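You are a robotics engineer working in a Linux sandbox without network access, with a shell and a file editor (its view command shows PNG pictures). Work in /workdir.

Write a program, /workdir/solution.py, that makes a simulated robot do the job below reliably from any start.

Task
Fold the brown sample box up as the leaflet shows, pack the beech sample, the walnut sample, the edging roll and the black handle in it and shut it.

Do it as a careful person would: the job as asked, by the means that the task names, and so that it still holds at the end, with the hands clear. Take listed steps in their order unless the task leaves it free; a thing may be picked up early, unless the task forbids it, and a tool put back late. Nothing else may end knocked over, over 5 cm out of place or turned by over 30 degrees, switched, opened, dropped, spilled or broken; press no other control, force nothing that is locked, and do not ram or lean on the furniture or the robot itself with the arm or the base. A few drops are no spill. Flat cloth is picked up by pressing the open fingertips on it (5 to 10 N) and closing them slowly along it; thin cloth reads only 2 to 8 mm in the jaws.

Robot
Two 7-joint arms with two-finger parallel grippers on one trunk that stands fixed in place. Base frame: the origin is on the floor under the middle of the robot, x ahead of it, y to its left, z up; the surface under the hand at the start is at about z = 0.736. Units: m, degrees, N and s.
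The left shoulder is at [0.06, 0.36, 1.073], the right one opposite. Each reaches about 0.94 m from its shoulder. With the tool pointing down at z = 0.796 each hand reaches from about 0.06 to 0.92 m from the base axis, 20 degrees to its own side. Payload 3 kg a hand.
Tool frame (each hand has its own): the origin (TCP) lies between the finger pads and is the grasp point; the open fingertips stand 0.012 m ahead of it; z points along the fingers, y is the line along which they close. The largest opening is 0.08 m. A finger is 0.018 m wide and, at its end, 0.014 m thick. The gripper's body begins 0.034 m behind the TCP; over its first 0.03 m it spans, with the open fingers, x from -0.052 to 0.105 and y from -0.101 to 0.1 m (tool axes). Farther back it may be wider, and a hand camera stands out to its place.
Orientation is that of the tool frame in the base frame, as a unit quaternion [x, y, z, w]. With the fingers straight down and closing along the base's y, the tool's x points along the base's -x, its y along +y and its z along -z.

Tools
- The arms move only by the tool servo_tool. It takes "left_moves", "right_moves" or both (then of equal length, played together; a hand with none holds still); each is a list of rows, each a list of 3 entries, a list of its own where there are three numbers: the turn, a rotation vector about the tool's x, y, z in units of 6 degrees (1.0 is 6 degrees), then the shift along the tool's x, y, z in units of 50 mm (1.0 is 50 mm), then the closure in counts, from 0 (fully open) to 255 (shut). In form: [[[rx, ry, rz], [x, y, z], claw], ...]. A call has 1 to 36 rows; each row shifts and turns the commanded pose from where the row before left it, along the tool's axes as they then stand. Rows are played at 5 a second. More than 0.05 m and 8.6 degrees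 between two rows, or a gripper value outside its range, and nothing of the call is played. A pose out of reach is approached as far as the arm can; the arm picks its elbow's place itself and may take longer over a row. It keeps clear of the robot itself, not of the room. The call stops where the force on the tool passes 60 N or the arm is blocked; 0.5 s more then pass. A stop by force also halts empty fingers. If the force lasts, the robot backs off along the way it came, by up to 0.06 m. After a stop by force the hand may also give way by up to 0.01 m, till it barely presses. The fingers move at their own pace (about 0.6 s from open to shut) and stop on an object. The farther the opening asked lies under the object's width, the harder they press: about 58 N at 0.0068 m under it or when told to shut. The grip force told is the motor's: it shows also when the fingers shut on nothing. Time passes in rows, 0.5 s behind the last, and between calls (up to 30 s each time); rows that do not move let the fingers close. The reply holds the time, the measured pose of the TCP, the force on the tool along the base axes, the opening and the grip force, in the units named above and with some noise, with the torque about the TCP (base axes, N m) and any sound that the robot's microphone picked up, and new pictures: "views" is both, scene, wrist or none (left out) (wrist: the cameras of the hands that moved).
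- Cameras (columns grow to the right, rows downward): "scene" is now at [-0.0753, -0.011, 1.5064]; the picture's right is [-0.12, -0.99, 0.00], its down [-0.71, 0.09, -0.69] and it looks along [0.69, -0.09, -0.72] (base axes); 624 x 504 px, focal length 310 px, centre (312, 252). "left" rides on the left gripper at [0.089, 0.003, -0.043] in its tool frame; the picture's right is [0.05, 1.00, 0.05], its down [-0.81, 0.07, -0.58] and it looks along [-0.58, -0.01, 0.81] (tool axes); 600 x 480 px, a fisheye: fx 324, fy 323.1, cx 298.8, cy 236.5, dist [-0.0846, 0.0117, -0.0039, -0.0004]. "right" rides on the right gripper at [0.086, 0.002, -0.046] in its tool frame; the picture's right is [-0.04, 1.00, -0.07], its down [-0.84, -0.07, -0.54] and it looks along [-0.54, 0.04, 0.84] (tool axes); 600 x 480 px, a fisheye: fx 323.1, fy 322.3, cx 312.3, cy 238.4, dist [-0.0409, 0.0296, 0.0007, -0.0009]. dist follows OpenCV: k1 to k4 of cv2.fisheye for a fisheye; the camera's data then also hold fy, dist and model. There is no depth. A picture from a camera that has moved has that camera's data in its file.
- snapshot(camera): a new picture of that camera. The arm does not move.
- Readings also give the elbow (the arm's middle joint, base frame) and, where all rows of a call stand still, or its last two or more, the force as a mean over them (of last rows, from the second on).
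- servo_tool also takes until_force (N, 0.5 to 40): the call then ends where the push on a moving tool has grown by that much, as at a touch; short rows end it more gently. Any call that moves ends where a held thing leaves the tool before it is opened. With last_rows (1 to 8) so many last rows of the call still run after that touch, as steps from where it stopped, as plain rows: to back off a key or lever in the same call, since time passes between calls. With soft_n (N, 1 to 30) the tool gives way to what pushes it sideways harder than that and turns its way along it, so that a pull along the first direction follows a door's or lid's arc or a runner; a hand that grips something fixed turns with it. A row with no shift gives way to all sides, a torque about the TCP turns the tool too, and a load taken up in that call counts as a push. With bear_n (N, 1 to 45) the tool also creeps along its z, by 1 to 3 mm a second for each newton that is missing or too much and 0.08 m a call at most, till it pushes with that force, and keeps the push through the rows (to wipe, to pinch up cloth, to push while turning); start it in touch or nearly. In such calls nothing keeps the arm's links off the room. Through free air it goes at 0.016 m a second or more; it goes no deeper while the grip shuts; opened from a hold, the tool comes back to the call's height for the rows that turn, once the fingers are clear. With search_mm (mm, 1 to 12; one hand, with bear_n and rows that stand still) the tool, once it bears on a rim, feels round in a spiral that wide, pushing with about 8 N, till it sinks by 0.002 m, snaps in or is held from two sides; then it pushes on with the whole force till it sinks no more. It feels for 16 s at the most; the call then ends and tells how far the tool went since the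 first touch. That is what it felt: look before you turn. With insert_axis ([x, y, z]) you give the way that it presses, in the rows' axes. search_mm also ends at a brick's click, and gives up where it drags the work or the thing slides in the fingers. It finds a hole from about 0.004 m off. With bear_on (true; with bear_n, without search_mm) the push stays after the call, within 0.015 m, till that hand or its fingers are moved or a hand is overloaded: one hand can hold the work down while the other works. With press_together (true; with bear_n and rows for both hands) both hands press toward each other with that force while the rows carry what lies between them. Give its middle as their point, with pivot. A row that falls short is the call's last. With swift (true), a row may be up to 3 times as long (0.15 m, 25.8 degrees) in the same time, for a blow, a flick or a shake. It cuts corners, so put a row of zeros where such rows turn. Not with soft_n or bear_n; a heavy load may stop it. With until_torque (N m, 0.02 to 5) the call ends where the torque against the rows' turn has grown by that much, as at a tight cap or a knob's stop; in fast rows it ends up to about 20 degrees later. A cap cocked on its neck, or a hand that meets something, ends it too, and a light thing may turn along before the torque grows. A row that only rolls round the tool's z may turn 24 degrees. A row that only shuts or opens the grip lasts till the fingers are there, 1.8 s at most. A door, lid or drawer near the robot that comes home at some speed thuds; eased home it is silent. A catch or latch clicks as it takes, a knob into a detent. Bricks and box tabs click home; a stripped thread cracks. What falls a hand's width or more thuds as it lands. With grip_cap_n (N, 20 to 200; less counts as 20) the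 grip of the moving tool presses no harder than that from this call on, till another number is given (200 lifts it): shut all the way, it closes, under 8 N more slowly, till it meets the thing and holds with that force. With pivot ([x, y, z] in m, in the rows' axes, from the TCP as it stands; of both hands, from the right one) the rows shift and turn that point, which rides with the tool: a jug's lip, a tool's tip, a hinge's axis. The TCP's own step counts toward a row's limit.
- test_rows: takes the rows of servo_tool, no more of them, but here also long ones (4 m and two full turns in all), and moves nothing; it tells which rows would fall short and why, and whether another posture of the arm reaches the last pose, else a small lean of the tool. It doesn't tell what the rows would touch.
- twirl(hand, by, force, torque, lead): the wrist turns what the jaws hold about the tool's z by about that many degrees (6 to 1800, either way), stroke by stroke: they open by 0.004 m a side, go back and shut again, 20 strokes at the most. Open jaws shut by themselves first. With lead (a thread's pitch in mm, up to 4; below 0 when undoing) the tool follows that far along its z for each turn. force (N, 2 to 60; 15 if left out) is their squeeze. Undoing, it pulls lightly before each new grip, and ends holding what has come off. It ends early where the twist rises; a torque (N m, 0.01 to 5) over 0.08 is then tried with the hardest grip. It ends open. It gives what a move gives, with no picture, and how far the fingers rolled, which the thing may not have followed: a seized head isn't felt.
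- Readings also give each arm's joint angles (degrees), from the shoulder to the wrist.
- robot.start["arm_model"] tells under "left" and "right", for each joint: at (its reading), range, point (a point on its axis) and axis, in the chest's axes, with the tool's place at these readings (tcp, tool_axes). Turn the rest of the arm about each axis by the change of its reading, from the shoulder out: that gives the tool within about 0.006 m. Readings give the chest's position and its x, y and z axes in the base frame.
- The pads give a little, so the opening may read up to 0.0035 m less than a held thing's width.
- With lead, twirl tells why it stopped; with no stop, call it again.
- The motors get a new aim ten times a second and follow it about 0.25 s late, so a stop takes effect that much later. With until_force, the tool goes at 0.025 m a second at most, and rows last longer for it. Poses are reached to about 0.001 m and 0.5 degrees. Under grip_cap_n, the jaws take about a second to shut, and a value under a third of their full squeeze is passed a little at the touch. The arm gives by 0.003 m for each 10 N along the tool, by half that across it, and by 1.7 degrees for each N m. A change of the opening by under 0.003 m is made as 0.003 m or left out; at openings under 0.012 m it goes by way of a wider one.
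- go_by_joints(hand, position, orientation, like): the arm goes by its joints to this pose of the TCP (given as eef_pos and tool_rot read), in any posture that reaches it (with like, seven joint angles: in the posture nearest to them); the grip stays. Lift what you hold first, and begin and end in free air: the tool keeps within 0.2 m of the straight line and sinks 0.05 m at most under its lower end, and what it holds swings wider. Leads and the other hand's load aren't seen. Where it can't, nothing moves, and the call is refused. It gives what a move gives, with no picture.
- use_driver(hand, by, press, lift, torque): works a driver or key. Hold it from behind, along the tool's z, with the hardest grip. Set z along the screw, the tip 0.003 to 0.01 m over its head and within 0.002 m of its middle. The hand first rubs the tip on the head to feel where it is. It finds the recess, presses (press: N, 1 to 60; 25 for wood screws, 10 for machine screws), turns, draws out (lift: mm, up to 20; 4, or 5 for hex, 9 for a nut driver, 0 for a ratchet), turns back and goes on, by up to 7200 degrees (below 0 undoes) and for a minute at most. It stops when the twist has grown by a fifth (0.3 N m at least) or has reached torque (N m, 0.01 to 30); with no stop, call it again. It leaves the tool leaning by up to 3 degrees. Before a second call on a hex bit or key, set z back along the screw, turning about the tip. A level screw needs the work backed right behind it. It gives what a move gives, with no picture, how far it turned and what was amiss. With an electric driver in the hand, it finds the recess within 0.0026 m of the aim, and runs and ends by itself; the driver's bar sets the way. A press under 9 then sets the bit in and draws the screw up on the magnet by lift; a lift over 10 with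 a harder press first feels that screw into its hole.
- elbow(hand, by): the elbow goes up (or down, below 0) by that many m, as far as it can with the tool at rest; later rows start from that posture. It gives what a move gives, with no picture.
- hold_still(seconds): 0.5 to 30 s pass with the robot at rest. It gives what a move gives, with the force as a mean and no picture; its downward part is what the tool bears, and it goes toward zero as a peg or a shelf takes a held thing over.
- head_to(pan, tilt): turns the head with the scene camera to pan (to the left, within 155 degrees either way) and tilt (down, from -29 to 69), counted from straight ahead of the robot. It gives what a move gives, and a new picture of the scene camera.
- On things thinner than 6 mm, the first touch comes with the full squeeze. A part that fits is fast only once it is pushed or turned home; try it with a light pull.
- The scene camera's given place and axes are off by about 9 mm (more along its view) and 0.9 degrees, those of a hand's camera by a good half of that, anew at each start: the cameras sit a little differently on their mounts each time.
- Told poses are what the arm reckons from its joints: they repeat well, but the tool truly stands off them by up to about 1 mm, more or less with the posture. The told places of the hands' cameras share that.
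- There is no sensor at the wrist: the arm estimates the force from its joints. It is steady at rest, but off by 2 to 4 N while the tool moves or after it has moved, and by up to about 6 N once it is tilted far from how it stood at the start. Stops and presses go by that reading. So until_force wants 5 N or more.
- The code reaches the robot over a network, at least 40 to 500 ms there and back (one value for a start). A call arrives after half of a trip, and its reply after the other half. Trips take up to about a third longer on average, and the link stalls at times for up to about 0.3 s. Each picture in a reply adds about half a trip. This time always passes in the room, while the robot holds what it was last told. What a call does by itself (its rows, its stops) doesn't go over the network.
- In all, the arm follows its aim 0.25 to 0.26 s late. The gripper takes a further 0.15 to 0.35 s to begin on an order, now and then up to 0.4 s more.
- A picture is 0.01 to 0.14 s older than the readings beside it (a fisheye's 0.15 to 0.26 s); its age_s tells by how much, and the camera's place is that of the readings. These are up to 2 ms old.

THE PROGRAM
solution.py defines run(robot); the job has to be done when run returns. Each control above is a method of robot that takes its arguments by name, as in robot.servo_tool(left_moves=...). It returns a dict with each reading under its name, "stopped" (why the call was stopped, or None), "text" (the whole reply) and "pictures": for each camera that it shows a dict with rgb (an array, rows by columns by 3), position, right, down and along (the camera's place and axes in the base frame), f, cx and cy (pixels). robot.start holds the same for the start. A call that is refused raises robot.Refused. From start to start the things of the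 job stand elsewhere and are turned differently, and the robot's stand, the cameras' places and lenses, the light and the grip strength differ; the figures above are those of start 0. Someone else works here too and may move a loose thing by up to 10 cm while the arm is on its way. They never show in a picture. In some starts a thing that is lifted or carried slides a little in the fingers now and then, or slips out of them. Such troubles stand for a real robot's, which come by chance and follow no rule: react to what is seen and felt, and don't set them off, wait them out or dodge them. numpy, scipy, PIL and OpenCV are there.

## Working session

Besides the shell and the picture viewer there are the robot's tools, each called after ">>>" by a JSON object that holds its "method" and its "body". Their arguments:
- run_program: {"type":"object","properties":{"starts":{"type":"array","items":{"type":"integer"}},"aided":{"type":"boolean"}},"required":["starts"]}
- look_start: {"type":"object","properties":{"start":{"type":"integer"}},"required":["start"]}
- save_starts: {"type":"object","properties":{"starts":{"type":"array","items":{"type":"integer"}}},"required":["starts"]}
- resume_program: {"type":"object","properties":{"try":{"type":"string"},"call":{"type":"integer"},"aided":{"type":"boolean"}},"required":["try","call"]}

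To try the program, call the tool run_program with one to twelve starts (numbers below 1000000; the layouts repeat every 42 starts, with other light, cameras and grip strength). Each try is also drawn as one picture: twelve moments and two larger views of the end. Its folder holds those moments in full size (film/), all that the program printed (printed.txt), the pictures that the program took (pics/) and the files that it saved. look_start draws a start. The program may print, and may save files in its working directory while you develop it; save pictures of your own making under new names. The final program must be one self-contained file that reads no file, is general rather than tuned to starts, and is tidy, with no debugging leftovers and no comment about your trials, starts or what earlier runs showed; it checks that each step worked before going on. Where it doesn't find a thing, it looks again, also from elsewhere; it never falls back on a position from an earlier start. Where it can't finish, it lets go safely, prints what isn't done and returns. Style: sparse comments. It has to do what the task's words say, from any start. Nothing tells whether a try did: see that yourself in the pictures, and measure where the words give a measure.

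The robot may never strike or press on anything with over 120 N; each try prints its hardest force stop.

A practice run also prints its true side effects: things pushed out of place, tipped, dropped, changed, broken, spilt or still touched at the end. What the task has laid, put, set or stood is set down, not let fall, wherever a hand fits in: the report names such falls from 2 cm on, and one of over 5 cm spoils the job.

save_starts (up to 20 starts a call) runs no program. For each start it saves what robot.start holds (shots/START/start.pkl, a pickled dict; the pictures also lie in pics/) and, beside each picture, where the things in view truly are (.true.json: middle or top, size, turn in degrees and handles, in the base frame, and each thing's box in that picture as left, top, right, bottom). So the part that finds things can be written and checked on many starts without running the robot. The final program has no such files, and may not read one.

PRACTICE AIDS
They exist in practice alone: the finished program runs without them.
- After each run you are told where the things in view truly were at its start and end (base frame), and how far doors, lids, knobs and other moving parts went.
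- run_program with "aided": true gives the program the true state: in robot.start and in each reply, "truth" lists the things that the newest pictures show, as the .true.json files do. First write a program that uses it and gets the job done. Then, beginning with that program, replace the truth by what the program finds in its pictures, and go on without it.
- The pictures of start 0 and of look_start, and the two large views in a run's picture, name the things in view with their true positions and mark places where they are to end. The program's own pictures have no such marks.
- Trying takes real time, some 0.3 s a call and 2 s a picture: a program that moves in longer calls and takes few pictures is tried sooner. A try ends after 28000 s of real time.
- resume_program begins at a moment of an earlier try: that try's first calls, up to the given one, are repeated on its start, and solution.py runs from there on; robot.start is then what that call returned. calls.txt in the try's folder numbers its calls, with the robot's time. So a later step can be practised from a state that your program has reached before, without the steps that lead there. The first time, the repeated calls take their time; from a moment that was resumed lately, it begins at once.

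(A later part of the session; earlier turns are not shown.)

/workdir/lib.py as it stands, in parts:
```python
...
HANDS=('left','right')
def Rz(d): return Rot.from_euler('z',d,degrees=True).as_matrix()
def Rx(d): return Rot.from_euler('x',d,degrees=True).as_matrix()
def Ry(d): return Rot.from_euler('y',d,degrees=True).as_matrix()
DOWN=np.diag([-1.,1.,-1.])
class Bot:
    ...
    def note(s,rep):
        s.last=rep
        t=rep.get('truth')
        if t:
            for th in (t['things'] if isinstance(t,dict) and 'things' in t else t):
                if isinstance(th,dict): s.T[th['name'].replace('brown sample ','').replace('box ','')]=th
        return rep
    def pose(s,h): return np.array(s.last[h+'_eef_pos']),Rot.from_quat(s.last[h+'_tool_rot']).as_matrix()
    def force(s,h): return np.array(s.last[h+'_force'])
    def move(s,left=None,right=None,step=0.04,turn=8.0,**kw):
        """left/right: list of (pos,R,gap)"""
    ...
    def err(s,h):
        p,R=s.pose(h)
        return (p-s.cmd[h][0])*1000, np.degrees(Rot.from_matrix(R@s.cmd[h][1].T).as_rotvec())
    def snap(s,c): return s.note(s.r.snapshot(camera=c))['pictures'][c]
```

View /workdir/dev/m.png

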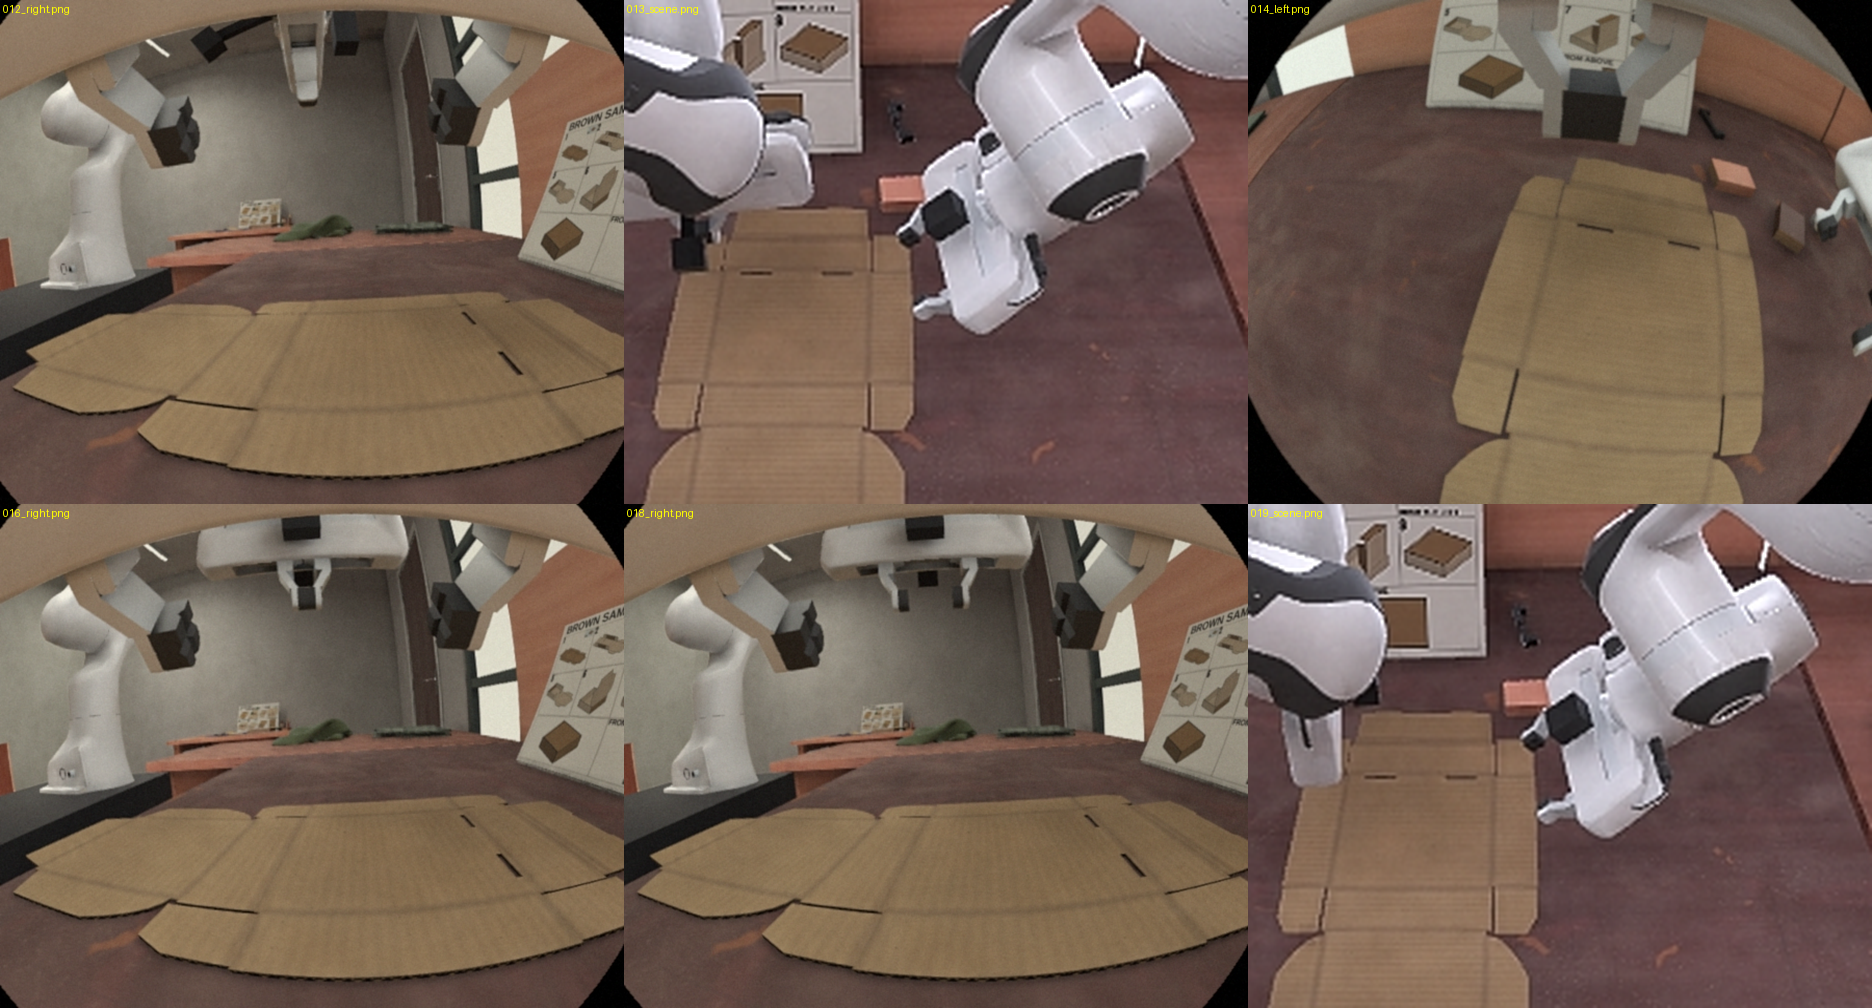

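```bash
cd /workdir; cat >> lib.py <<'E'
def project(c,P):
    P=np.asarray(P,float); d=P-np.array(c['position'])
    x,y,z=d@np.array(c['right']),d@np.array(c['down']),d@np.array(c['along'])
    if c.get('model')=='fisheye':
        r=np.hypot(x,y)+1e-12; th=np.arctan2(r,z); k=c['dist']; t2=th*th
        td=th*(1+t2*(k[0]+t2*(k[1]+t2*(k[2]+t2*k[3]))))
        return np.stack([c['cx']+c['f']*td*x/r,c['cy']+c['fy']*td*y/r],-1)
    return np.stack([c['cx']+c['f']*x/z,c['cy']+c['f']*y/z],-1)
def rectify(c,o,u,v,ur,vr,res):
    import cv2
    U,V=np.meshgrid(np.arange(ur[0],ur[1],res),np.arange(vr[0],vr[1],res))
    uv=project(c,np.array(o)+U[...,None]*np.array(u)+V[...,None]*np.array(v)).astype(np.float32)
    return cv2.remap(np.ascontiguousarray(c['rgb']),uv[...,0],uv[...,1],cv2.INTER_CUBIC)
def gridded(c,o,u,v,ur,vr,res,name,g=0.01,gain=1.0):
    import cv2
    im=np.clip(rectify(c,o,u,v,ur,vr,res).astype(float)*gain,0,255).astype(np.uint8); ov=im.copy()
    for a in np.arange(np.ceil(ur[0]/g),ur[1]/g):
        x=int((a*g-ur[0])/res); cv2.line(ov,(x,0),(x,im.shape[0]),(0,255,255),1)
    for a in np.arange(np.ceil(vr[0]/g),vr[1]/g):
        y=int((a*g-vr[0])/res); cv2.line(ov,(0,y),(im.shape[1],y),(0,255,255),1)
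    im=cv2.addWeighted(im,0.8,ov,0.2,0)
    for a in np.arange(np.ceil(ur[0]/g),ur[1]/g): cv2.putText(im,'%d'%round(a*g*1000),(int((a*g-ur[0])/res),12),0,0.35,(255,255,0))
    for a in np.arange(np.ceil(vr[0]/g),vr[1]/g): cv2.putText(im,'%d'%round(a*g*1000),(0,int((a*g-vr[0])/res)),0,0.35,(255,255,0))
    if name: cv2.imwrite(name,im[...,::-1])
    return im
E
cat > solution.py <<'E'
import sys,os
sys.path.insert(0,'/workdir')
from lib import *
import cv2
def run(robot):
    b=Bot(robot)
    ims=[]
    b.move(left=[([0.53,0.06,0.82],DOWN,0.0)],right=[([0.5,-0.16,0.95],Rz(90)@Ry(-57)@DOWN)])
    c=b.snap('right'); p,R=b.pose('left')
    ims.append(gridded(c,p,R[:,0],R[:,2],(-.13,.15),(-.2,.03),0.0003,None))
    b.move(left=[([0.5,0.04,0.82],Rz(-90)@DOWN,0.04)])
    c=b.snap('right'); p,R=b.pose('left')
    ims.append(gridded(c,p,R[:,1],R[:,2],(-.14,.14),(-.2,.03),0.0003,None))
    cv2.imwrite('g1.png',np.hstack(ims)[...,::-1]); ims=[]
    b.move(left=[([0.5,0.04,0.87],Rz(-90)@DOWN,0.02),([0.5,-0.05,0.87],)])
    c=b.snap('right'); p,R=b.pose('left')
    ims.append(gridded(c,p,R[:,1],R[:,2],(-.06,.06),(-.06,.03),0.00013,None,gain=1.4))
    b.move(left=[([0.5,0.04,0.87],Rz(-90)@DOWN,0.02),([0.5,0.04,0.87],DOWN,0.0),([0.5,-0.02,0.87],)])
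    c=b.snap('right'); p,R=b.pose('left')
    ims.append(gridded(c,p,R[:,0],R[:,2],(-.06,.06),(-.06,.03),0.00013,None,gain=1.4))
    cv2.imwrite('g2.png',np.hstack(ims)[...,::-1])
    b.move(right=[([0.5,-0.35,1.0],DOWN)])
    B=b.T['box']; o=np.array(B['centre']); o[2]=0.738; Rb=Rz(82.35)
    ims=[]
    for y0 in (-0.08,0.08,0.23):
        q=o+Rb@[0,y0,0.2]; R=Ry(35)@DOWN
        b.move(left=[(q-R@[0.089,0,-0.043],R,0.08)])
        c=b.snap('left')
        ims.append(gridded(c,o,Rb[:,0],-Rb[:,1],(-.15,.15),(-y0-.12,-y0+.12),0.0002,'b%d.png'%len(ims),gain=1.2))
E
```

```text
(no output)
```

>>> {"method": "run_program", "body": {"starts": [0], "aided": true}}

```text
start 0: the program crashed; ended at 4 s after 2 calls; force stops 0; side effects: none; picture: runs/005_start0/film.png
truly, at the start (base frame, m): brown sample box middle [0.551, 0.012, 0.737], turned 82.0 degrees; beech sample middle [0.739, -0.143, 0.745], turned -3.0 degrees; brown sample box inside top [0.549, 0.012, 0.738], turned 82.0 degrees; walnut sample middle [0.663, -0.218, 0.745], turned 61.0 degrees; edging roll middle [0.682, -0.309, 0.746], turned -154.0 degrees; black handle middle [0.889, -0.161, 0.742], turned 94.0 degrees; brown sample box right side middle [0.566, 0.122, 0.737], turned to 0.0 degrees (shut 90.0, open 0.0); brown sample box right front ear middle [0.672, 0.108, 0.737], turned to -0.0 degrees (shut 90.0, open 0.0); brown sample box right back ear middle [0.461, 0.136, 0.737], turned to 0.0 degrees (shut 90.0, open 0.0); brown sample box front wall middle [0.656, -0.002, 0.737], turned to -0.0 degrees (shut 90.0, open 0.0); brown sample box wall top middle [0.684, -0.006, 0.737], turned to -0.0 degrees (shut 90.0, open 0.0); brown sample box back wall middle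 [0.445, 0.026, 0.737], turned to -0.0 degrees (shut 90.0, open 0.0); brown sample box inner wall middle [0.711, -0.01, 0.737], turned to 0.0 degrees (shut 90.0, open 0.0); brown sample box left side middle [0.536, -0.098, 0.737], turned to 0.0 degrees (shut 90.0, open 0.0); brown sample box left front ear middle [0.643, -0.112, 0.737], turned to -0.0 degrees (shut 90.0, open 0.0); brown sample box right lid wing middle [0.356, 0.14, 0.737], turned to 0.0 degrees (shut 90.0, open 0.0)
truly, at the end (base frame, m): brown sample box middle [0.551, 0.012, 0.737], turned 82.0 degrees; beech sample middle [0.739, -0.143, 0.745], turned -3.0 degrees; brown sample box inside top [0.549, 0.012, 0.738], turned 82.0 degrees; walnut sample middle [0.663, -0.218, 0.745], turned 61.0 degrees; edging roll middle [0.682, -0.309, 0.746], turned -154.0 degrees; black handle middle [0.889, -0.161, 0.742], turned 94.0 degrees; brown sample box right side middle [0.566, 0.122, 0.737], turned to 0.0 degrees (shut 90.0, open 0.0); brown sample box back wall middle [0.445, 0.026, 0.737], turned to -0.0 degrees (shut 90.0, open 0.0); brown sample box right back ear middle [0.461, 0.136, 0.737], turned to 0.0 degrees (shut 90.0, open 0.0); brown sample box front wall middle [0.656, -0.002, 0.737], turned to -0.0 degrees (shut 90.0, open 0.0); brown sample box right front ear middle [0.672, 0.108, 0.737], turned to -0.0 degrees (shut 90.0, open 0.0); brown sample box left side middle [0.536, -0.098, 0.737], turned to 0.0 degrees (shut 90.0, open 0.0); brown sample box wall top middle [0.684, -0.006, 0.737], turned to -0.0 degrees (shut 90.0, open 0.0); brown sample box left back ear middle [0.431, -0.084, 0.737], turned to 0.0 degrees (shut 90.0, open 0.0); brown sample box lid middle [0.345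, 0.039, 0.737], turned to 0.0 degrees (shut 90.0, open 0.0); brown sample box right lid wing middle [0.356, 0.14, 0.737], turned to 0.0 degrees (shut 90.0, open 0.0)
truly, parts that move: brown sample box right side turns from 90 (shut) to 0 (open) degrees: 0 at the start, 0 to 0 on the way, 0 at the end; brown sample box right front ear turns from 90 (shut) to 0 (open) degrees: -0 at the start, -0 to -0 on the way, -0 at the end; brown sample box right back ear turns from 90 (shut) to 0 (open) degrees: 0 at the start, 0 to 0 on the way, 0 at the end; brown sample box front wall turns from 90 (shut) to 0 (open) degrees: -0 at the start, -0 to -0 on the way, -0 at the end; brown sample box wall top turns from 90 (shut) to 0 (open) degrees: -0 at the start, -0 to -0 on the way, -0 at the end; brown sample box back wall turns from 90 (shut) to 0 (open) degrees: -0 at the start, -0 to -0 on the way, -0 at the end; brown sample box inner wall turns from 90 (shut) to 0 (open) degrees: 0 at the start, 0 to 0 on the way, 0 at the end; brown sample box left side turns from 90 (shut) to 0 (open) degrees: 0 at the start, 0 to 0 on the way, 0 at the end
Traceback (most recent call last):
  File "solution.py", line 9, in run
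    c=b.snap('right'); p,R=b.pose('left')
                           ~~~~~~^^^^^^^^
  File "/workdir/lib.py", line 23, in pose
    def pose(s,h): return np.array(s.last[h+'_eef_pos']),Rot.from_quat(s.last[h+'_tool_rot']).as_matrix()
                                   ~~~~~~^^^^^^^^^^^^^^
KeyError: 'left_eef_pos'
```

```bash
cd /workdir; sed -i "s/^        s.last=rep$/        if 'left_eef_pos' in rep: s.last=rep/" lib.py
```

```text
(no output)
```

>>> {"method": "run_program", "body": {"starts": [0], "aided": true}}

```text
start 0: the program ran to its end; ended at 23 s after 15 calls; force stops 0; side effects: none; picture: runs/006_start0/film.png
truly, at the start (base frame, m): brown sample box middle [0.551, 0.012, 0.737], turned 82.0 degrees; beech sample middle [0.739, -0.143, 0.745], turned -3.0 degrees; brown sample box inside top [0.549, 0.012, 0.738], turned 82.0 degrees; walnut sample middle [0.663, -0.218, 0.745], turned 61.0 degrees; edging roll middle [0.682, -0.309, 0.746], turned -154.0 degrees; black handle middle [0.889, -0.161, 0.742], turned 94.0 degrees; brown sample box right side middle [0.566, 0.122, 0.737], turned to 0.0 degrees (shut 90.0, open 0.0); brown sample box right front ear middle [0.672, 0.108, 0.737], turned to -0.0 degrees (shut 90.0, open 0.0); brown sample box right back ear middle [0.461, 0.136, 0.737], turned to 0.0 degrees (shut 90.0, open 0.0); brown sample box front wall middle [0.656, -0.002, 0.737], turned to -0.0 degrees (shut 90.0, open 0.0); brown sample box wall top middle [0.684, -0.006, 0.737], turned to -0.0 degrees (shut 90.0, open 0.0); brown sample box back wall middle [0.445, 0.026, 0.737], turned to -0.0 degrees (shut 90.0, open 0.0); brown sample box inner wall middle [0.711, -0.01, 0.737], turned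 to 0.0 degrees (shut 90.0, open 0.0); brown sample box left side middle [0.536, -0.098, 0.737], turned to 0.0 degrees (shut 90.0, open 0.0); brown sample box left front ear middle [0.643, -0.112, 0.737], turned to -0.0 degrees (shut 90.0, open 0.0); brown sample box right lid wing middle [0.356, 0.14, 0.737], turned to 0.0 degrees (shut 90.0, open 0.0)
truly, at the end (base frame, m): brown sample box middle [0.551, 0.012, 0.737], turned 82.0 degrees; beech sample middle [0.739, -0.143, 0.745], turned -3.0 degrees; brown sample box inside top [0.549, 0.012, 0.738], turned 82.0 degrees; walnut sample middle [0.663, -0.218, 0.745], turned 61.0 degrees; edging roll middle [0.682, -0.309, 0.746], turned -154.0 degrees; black handle middle [0.889, -0.161, 0.742], turned 94.0 degrees; brown sample box lid middle [0.345, 0.039, 0.737], turned to 0.0 degrees (shut 90.0, open 0.0); brown sample box back wall middle [0.445, 0.026, 0.737], turned to -0.0 degrees (shut 90.0, open 0.0); brown sample box right lid wing middle [0.356, 0.14, 0.737], turned to 0.0 degrees (shut 90.0, open 0.0); brown sample box left lid wing middle [0.329, -0.06, 0.737], turned to 0.0 degrees (shut 90.0, open 0.0); brown sample box lid flap middle [0.25, 0.052, 0.737], turned to -0.0 degrees (shut 90.0, open 0.0); brown sample box right back ear middle [0.461, 0.136, 0.737], turned to 0.0 degrees (shut 90.0, open 0.0); brown sample box left back ear middle [0.431, -0.084, 0.737], turned to 0.0 degrees (shut 90.0, open 0.0); brown sample box right side middle [0.566, 0.122, 0.737], turned to 0.0 degrees (shut 90.0, open 0.0); brown sample box left side middle [0.536, -0.098, 0.737], turned to 0.0 degrees (shut 90.0, open 0.0); brown sample box front wall middle [0.656, -0.002, 0.737], turned to -0.0 degrees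 (shut 90.0, open 0.0)
truly, parts that move: brown sample box right side turns from 90 (shut) to 0 (open) degrees: 0 at the start, 0 to 0 on the way, 0 at the end; brown sample box right front ear turns from 90 (shut) to 0 (open) degrees: -0 at the start, -0 to -0 on the way, -0 at the end; brown sample box right back ear turns from 90 (shut) to 0 (open) degrees: 0 at the start, 0 to 0 on the way, 0 at the end; brown sample box front wall turns from 90 (shut) to 0 (open) degrees: -0 at the start, -0 to -0 on the way, -0 at the end; brown sample box wall top turns from 90 (shut) to 0 (open) degrees: -0 at the start, -0 to -0 on the way, -0 at the end; brown sample box back wall turns from 90 (shut) to 0 (open) degrees: -0 at the start, -0 to -0 on the way, -0 at the end; brown sample box inner wall turns from 90 (shut) to 0 (open) degrees: 0 at the start, 0 to 0 on the way, 0 at the end; brown sample box left side turns from 90 (shut) to 0 (open) degrees: 0 at the start, 0 to 0 on the way, 0 at the end
```

View /workdir/runs/006_start0/g1.png

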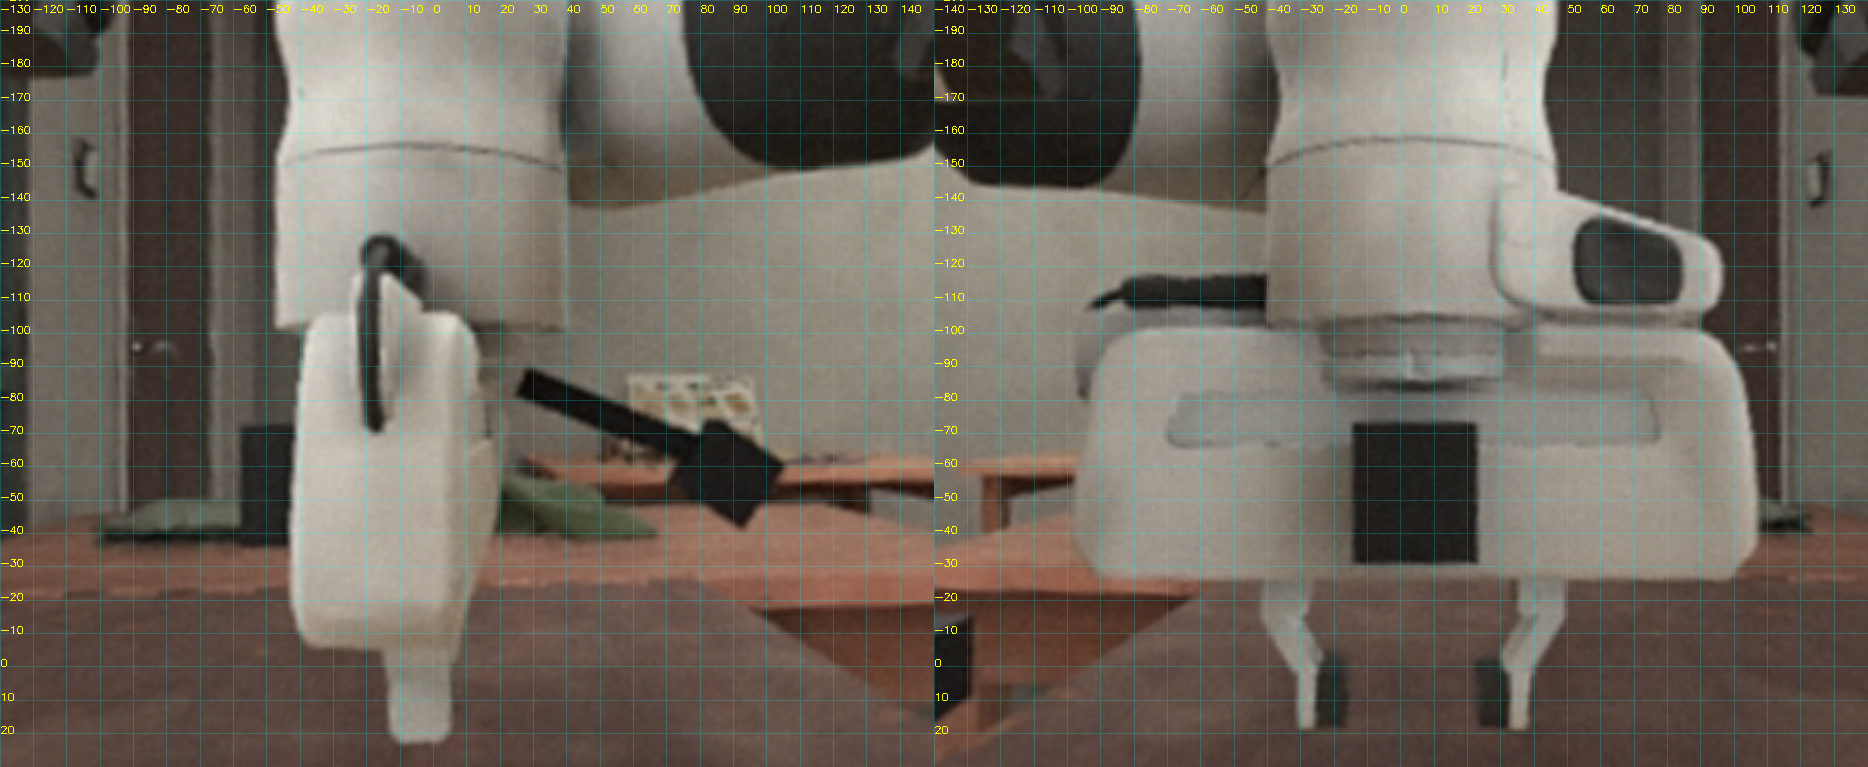

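View /workdir/runs/006_start0/g2.png

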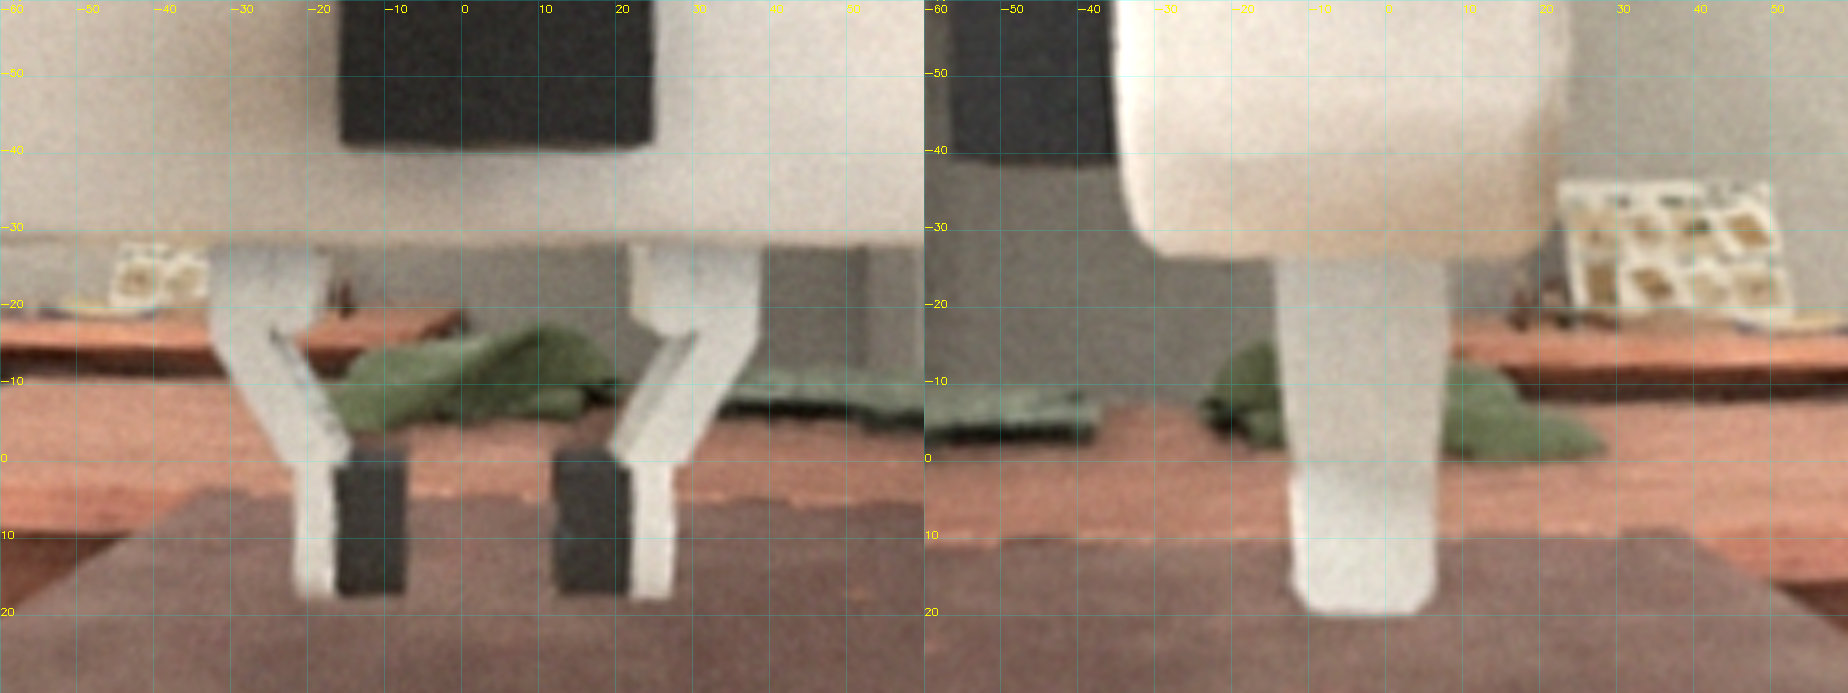

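View /workdir/runs/006_start0/b0.png

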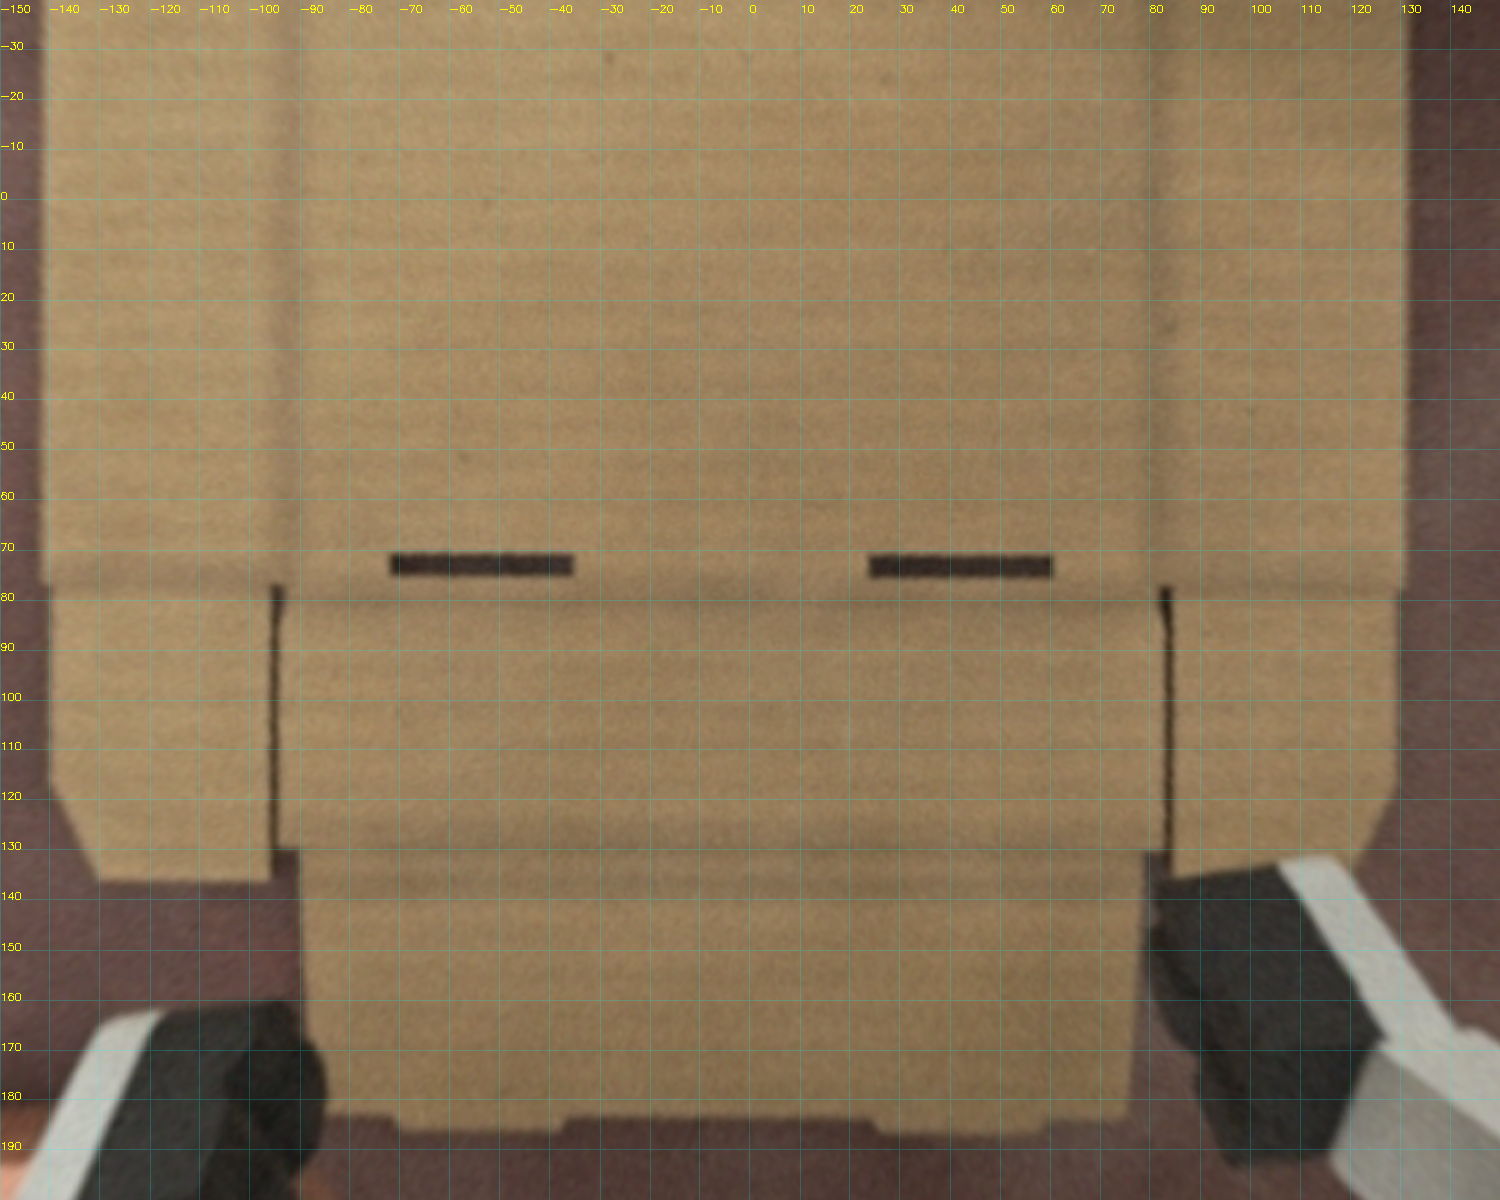

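View /workdir/runs/006_start0/b2.png

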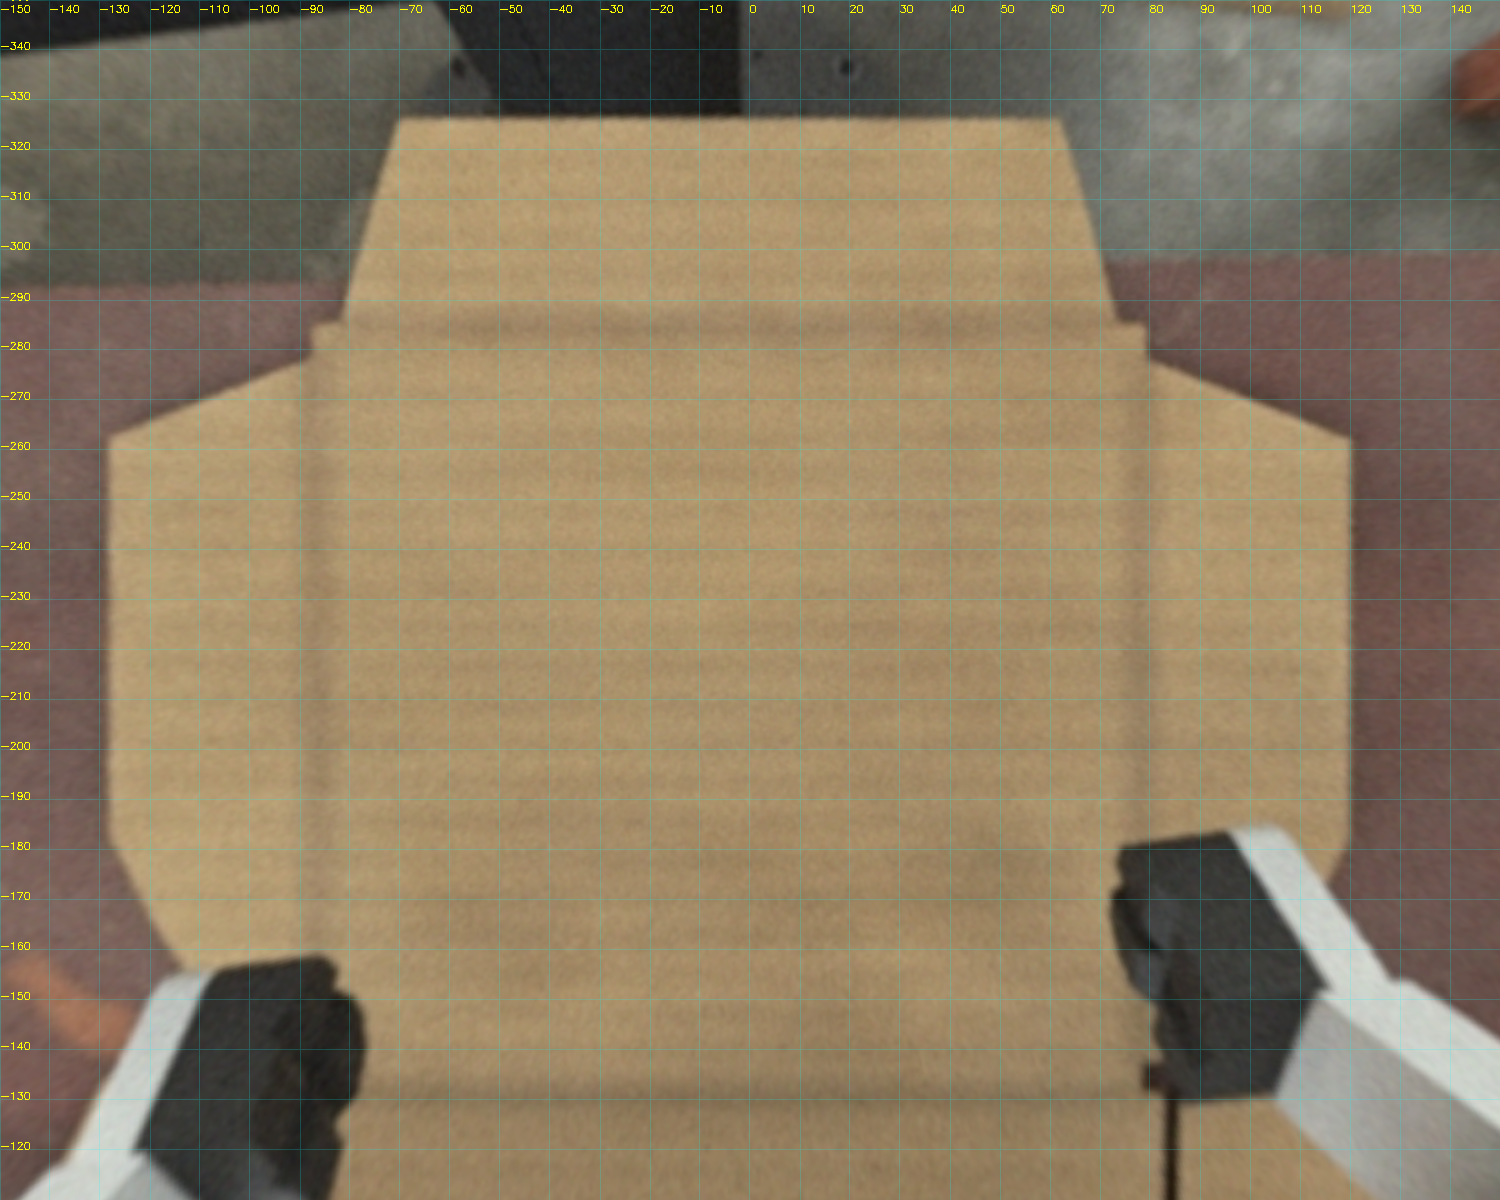

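```bash
cd /workdir; cat >> lib.py <<'E'
SHORT={'right side':'Rs','left side':'Ls','right front ear':'Rfe','left front ear':'Lfe','right back ear':'Rbe','left back ear':'Lbe','front wall':'F','wall top':'T','inner wall':'I','back wall':'B','lid':'L','right lid wing':'Rw','left lid wing':'Lw','lid flap':'Fl'}
def ori(az,tilt=0,roll=0):
    """camera toward az; tilt>0: fingers point toward az; roll about the horizontal az direction"""
    return Rz(az)@Rx(roll)@Ry(-tilt)@np.diag([1.,-1.,-1.])
class Box(Bot):
    def frame(s,o,yaw): s.o=np.array(o,float); s.Rb=Rz(yaw); s.yaw=yaw
    def W(s,p,R,gap=None,at=(0,0,12)):
        R=s.Rb@R
        return (s.o+s.Rb@np.array(p,float)/1000-R@np.array(at,float)/1000,R,None if gap is None else gap/1000)
    def B(s,p): return s.Rb.T@(np.array(p)-s.o)*1000
    def show(s,tag='',rep=None):
        rep=rep or s.last
        T={t['name'].replace('brown sample ','').replace('box ',''):t for t in rep.get('truth') or []}
        out='%-10s t=%.0f '%(tag,s.last['time_s'])+' '.join('%s=%.0f'%(v,T[k]['now']) for k,v in SHORT.items() if k in T)
        if 'box' in T: out+=' | box %s y%.0f t%.0f'%(np.round(s.B(T['box']['centre'])).astype(int),T['box']['yaw']-s.yaw,T['box']['tilt'])
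        for h in HANDS:
            out+=' | %s e%s F%s g%.1f'%(h[0],np.round(s.Rb.T@s.err(h)[0],1),np.round(s.Rb.T@s.force(h),1),s.last[h+'_finger_gap']*1000)
        for k in s.last:
            if 'sound' in k or 'heard' in k: out+=' SOUND '+str(s.last[k])
        print(' '.join(out.split()))
E
cat > solution.py <<'E'
import sys,os
sys.path.insert(0,'/workdir')
from lib import *
def run(robot):
    b=Box(robot); b.frame([0.551,0.012,0.7352],82.35)
    S={'left':1,'right':-1}
    def both(f,**kw): return b.move(**{h:f(s) for h,s in S.items()},**kw)
    az=lambda s: 0 if s>0 else 180
    both(lambda s:[b.W([s*160,0,150],ori(az(s)),40),b.W([s*160,0,10],ori(az(s)),40)]); b.show('over')
    for h,s in S.items():
        rep=b.move(**{h:[b.W([s*160,0,-8],ori(az(s)))]},step=0.002,until_force=5)
        print(rep['text'][:300]); print(h,b.B(b.pose(h)[0]),b.force(h))
        b.move(**{h:[(None,)]*2}); print(h,b.B(b.pose(h)[0]),b.force(h))
        for i in range(4):
            b.move(**{h:[(b.cmd[h][0]+[0,0,0.001],)]}); print(h,b.B(b.cmd[h][0]),b.B(b.pose(h)[0]),b.force(h))
    b.snap('scene')
E
```

```text
(no output)
```

>>> {"method": "run_program", "body": {"starts": [0], "aided": true}}

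```text
start 0: the program ran to its end; ended at 17 s after 14 calls; force stops 0; side effects: none; picture: runs/007_start0/film.png
truly, at the start (base frame, m): brown sample box middle [0.551, 0.012, 0.737], turned 82.0 degrees; beech sample middle [0.739, -0.143, 0.745], turned -3.0 degrees; brown sample box inside top [0.549, 0.012, 0.738], turned 82.0 degrees; walnut sample middle [0.663, -0.218, 0.745], turned 61.0 degrees; edging roll middle [0.682, -0.309, 0.746], turned -154.0 degrees; black handle middle [0.889, -0.161, 0.742], turned 94.0 degrees; brown sample box right side middle [0.566, 0.122, 0.737], turned to 0.0 degrees (shut 90.0, open 0.0); brown sample box right front ear middle [0.672, 0.108, 0.737], turned to -0.0 degrees (shut 90.0, open 0.0); brown sample box right back ear middle [0.461, 0.136, 0.737], turned to 0.0 degrees (shut 90.0, open 0.0); brown sample box front wall middle [0.656, -0.002, 0.737], turned to -0.0 degrees (shut 90.0, open 0.0); brown sample box wall top middle [0.684, -0.006, 0.737], turned to -0.0 degrees (shut 90.0, open 0.0); brown sample box back wall middle [0.445, 0.026, 0.737], turned to -0.0 degrees (shut 90.0, open 0.0); brown sample box inner wall middle [0.711, -0.01, 0.737], turned to 0.0 degrees (shut 90.0, open 0.0); brown sample box left side middle [0.536, -0.098, 0.737], turned to 0.0 degrees (shut 90.0, open 0.0); brown sample box left front ear middle [0.643, -0.112, 0.737], turned to -0.0 degrees (shut 90.0, open 0.0); brown sample box right lid wing middle [0.356, 0.14, 0.737], turned to 0.0 degrees (shut 90.0, open 0.0)
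truly, at the end (base frame, m): brown sample box middle [0.551, 0.012, 0.737], turned 82.0 degrees; beech sample middle [0.739, -0.143, 0.745], turned -3.0 degrees; brown sample box inside top [0.549, 0.012, 0.738], turned 82.0 degrees; walnut sample middle [0.663, -0.218, 0.745], turned 61.0 degrees; edging roll middle [0.682, -0.309, 0.746], turned -154.0 degrees; black handle middle [0.889, -0.161, 0.742], turned 94.0 degrees; brown sample box left side middle [0.536, -0.098, 0.737], turned to 0.0 degrees (shut 90.0, open 0.0); brown sample box right side middle [0.566, 0.122, 0.737], turned to 0.0 degrees (shut 90.0, open 0.0); brown sample box right back ear middle [0.461, 0.136, 0.737], turned to 0.0 degrees (shut 90.0, open 0.0); brown sample box left back ear middle [0.431, -0.084, 0.737], turned to 0.0 degrees (shut 90.0, open 0.0); brown sample box left front ear middle [0.643, -0.112, 0.737], turned to -0.0 degrees (shut 90.0, open 0.0); brown sample box right front ear middle [0.672, 0.108, 0.737], turned to -0.0 degrees (shut 90.0, open 0.0); brown sample box front wall middle [0.656, -0.002, 0.737], turned to -0.0 degrees (shut 90.0, open 0.0); brown sample box back wall middle [0.445, 0.026, 0.737], turned to -0.0 degrees (shut 90.0, open 0.0); brown sample box wall top middle [0.684, -0.006, 0.737], turned to -0.0 degrees (shut 90.0, open 0.0); brown sample box right lid wing middle [0.356, 0.14, 0.737], turned to 0.0 degrees (shut 90.0, open 0.0)
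truly, parts that move: brown sample box right side turns from 90 (shut) to 0 (open) degrees: 0 at the start, 0 to 0 on the way, 0 at the end; brown sample box right front ear turns from 90 (shut) to 0 (open) degrees: -0 at the start, -0 to -0 on the way, -0 at the end; brown sample box right back ear turns from 90 (shut) to 0 (open) degrees: 0 at the start, 0 to 0 on the way, 0 at the end; brown sample box front wall turns from 90 (shut) to 0 (open) degrees: -0 at the start, -0 to -0 on the way, -0 at the end; brown sample box wall top turns from 90 (shut) to 0 (open) degrees: -0 at the start, -0 to -0 on the way, -0 at the end; brown sample box back wall turns from 90 (shut) to 0 (open) degrees: -0 at the start, -0 to -0 on the way, -0 at the end; brown sample box inner wall turns from 90 (shut) to 0 (open) degrees: 0 at the start, 0 to 0 on the way, 0 at the end; brown sample box left side turns from 90 (shut) to 0 (open) degrees: 0 at the start, 0 to 0 on the way, 0 at the end
over t=4 Rs=0 Ls=0 Rfe=-0 Lfe=-0 Rbe=0 Lbe=0 F=-0 T=-0 B=-0 Rw=0 | box [0 0 2] y-0 t0 | l e[ 0. 0.7 -0.3] F[0.1 0.9 0. ] g40.0 | r e[-0.6 -0.5 -1.2] F[-2.3 -1. 0.4] g40.0
STOP stopped in row 7 (left hand): the force on the tool changed by as much as was asked; the commanded pose now lies on the row's line, as far along as the tool got
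time_s: 6.2
left_eef_pos: [0.5727, 0.1708, 0.7485]
left_tool_rot: [0.752, 0.659, 0.0, 0.0]
left_force: [-1.0, 0.8, 0.0]
left_wrist_torque: [-0.13, -0.03, -0.02]
left_finger_gap: 0.04
left_finger_force: 0.0
left_joint angles: [10.9, 35.0, 7.9, 124.7, -12.6, 21.1, -68.5]
left_elbow: [0.301, 0.3019, 1.
left [160.2754  -0.3672  13.3   ] [-1.   0.8  0. ]
left [160.2754  -0.3672  13.3   ] [-0.6  0.6 -0.4]
left [160.2754  -0.3672  14.3   ] [160.4662   0.4656  14.3   ] [-0.3  0.8 -0.7]
left [160.2754  -0.3672  15.3   ] [160.3272   0.7496  15.2   ] [ 0.3  0.8 -0.7]
left [160.2754  -0.3672  16.3   ] [160.2547   0.5381  16.3   ] [-0.1  1.5 -1. ]
left [160.2754  -0.3672  17.3   ] [160.3405   0.6505  17.    ] [-0.2  1.2 -0.6]
STOP stopped in row 7 (right hand): the force on the tool changed by as much as was asked; the commanded pose now lies on the row's line, as far along as the tool got
time_s: 12.4
left_eef_pos: [0.5717, 0.171, 0.7521]
left_tool_rot: [0.752, 0.659, 0.0, -0.001]
left_force: [-0.2, 1.0, -0.7]
left_wrist_torque: [-0.16, 0.02, -0.05]
left_finger_gap: 0.04
left_finger_force: 0.0
left_joint angles: [10.7, 34.3, 8.1, 125.1, -12.4, 21.4, -68.6]
left_elbow: [0.299, 0.3031,
right [-160.6053   -0.1816   12.7   ] [ 0.7 -0.9  0.3]
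right [-160.691   -0.294   12.7  ] [ 0.4 -1.   0.4]
right [-160.6053   -0.1816   13.7   ] [-160.5061   -0.1683   14.    ] [-0.1 -1.4 -0.1]
right [-160.6053   -0.1816   14.7   ] [-160.731     0.0033   14.8   ] [ 0.2 -1.7 -0.6]
right [-160.6053   -0.1816   15.7   ] [-160.5919   -0.2807   15.8   ] [-0.1 -1.2 -1.1]
right [-160.6053   -0.1816   16.7   ] [-160.6186   -0.0825   16.9   ] [ 0.1 -1.1 -1.5]
```

```bash
cd /workdir; cat > solution.py <<'E'
import sys,os
sys.path.insert(0,'/workdir')
from lib import *
def run(robot):
    b=Box(robot); b.frame([0.551,0.012,0.7352],82.35)
    S={'left':1,'right':-1}
    def both(f,**kw): return b.move(**{h:f(s) for h,s in S.items()},**kw)
    az=lambda s: 0 if s>0 else 180
    both(lambda s:[b.W([s*152,0,150],ori(az(s)),40),b.W([s*152,0,5],ori(az(s)),40)]); b.show('over')
    for z in (2,1,0,-1,-2,-3):
        both(lambda s:[b.W([s*152,0,z],ori(az(s)))]); b.show('z%d'%z)
    z0={s:b.B(b.pose(h)[0])[2]-12 for h,s in S.items()}; print(z0)
    both(lambda s:[b.W([s*152,0,z0[s]+0.6],ori(az(s)))]); b.show('up')
    for x in (147,146,145,144,143.5):
        both(lambda s:[b.W([s*x,0,z0[s]+0.6],ori(az(s)))]); b.show('x%.1f'%x)
    r=143.5-9-86.5
    for a in (5,10,20,30,40,50):
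        t=np.radians(a)
        both(lambda s:[b.W([s*(86.5+9+r*np.cos(t)+2*np.sin(t)),0,z0[s]+0.6+r*np.sin(t)],ori(az(s)))]); b.show('a%d'%a)
    b.snap('scene');b.snap('left')
E
```

```text
(no output)
```

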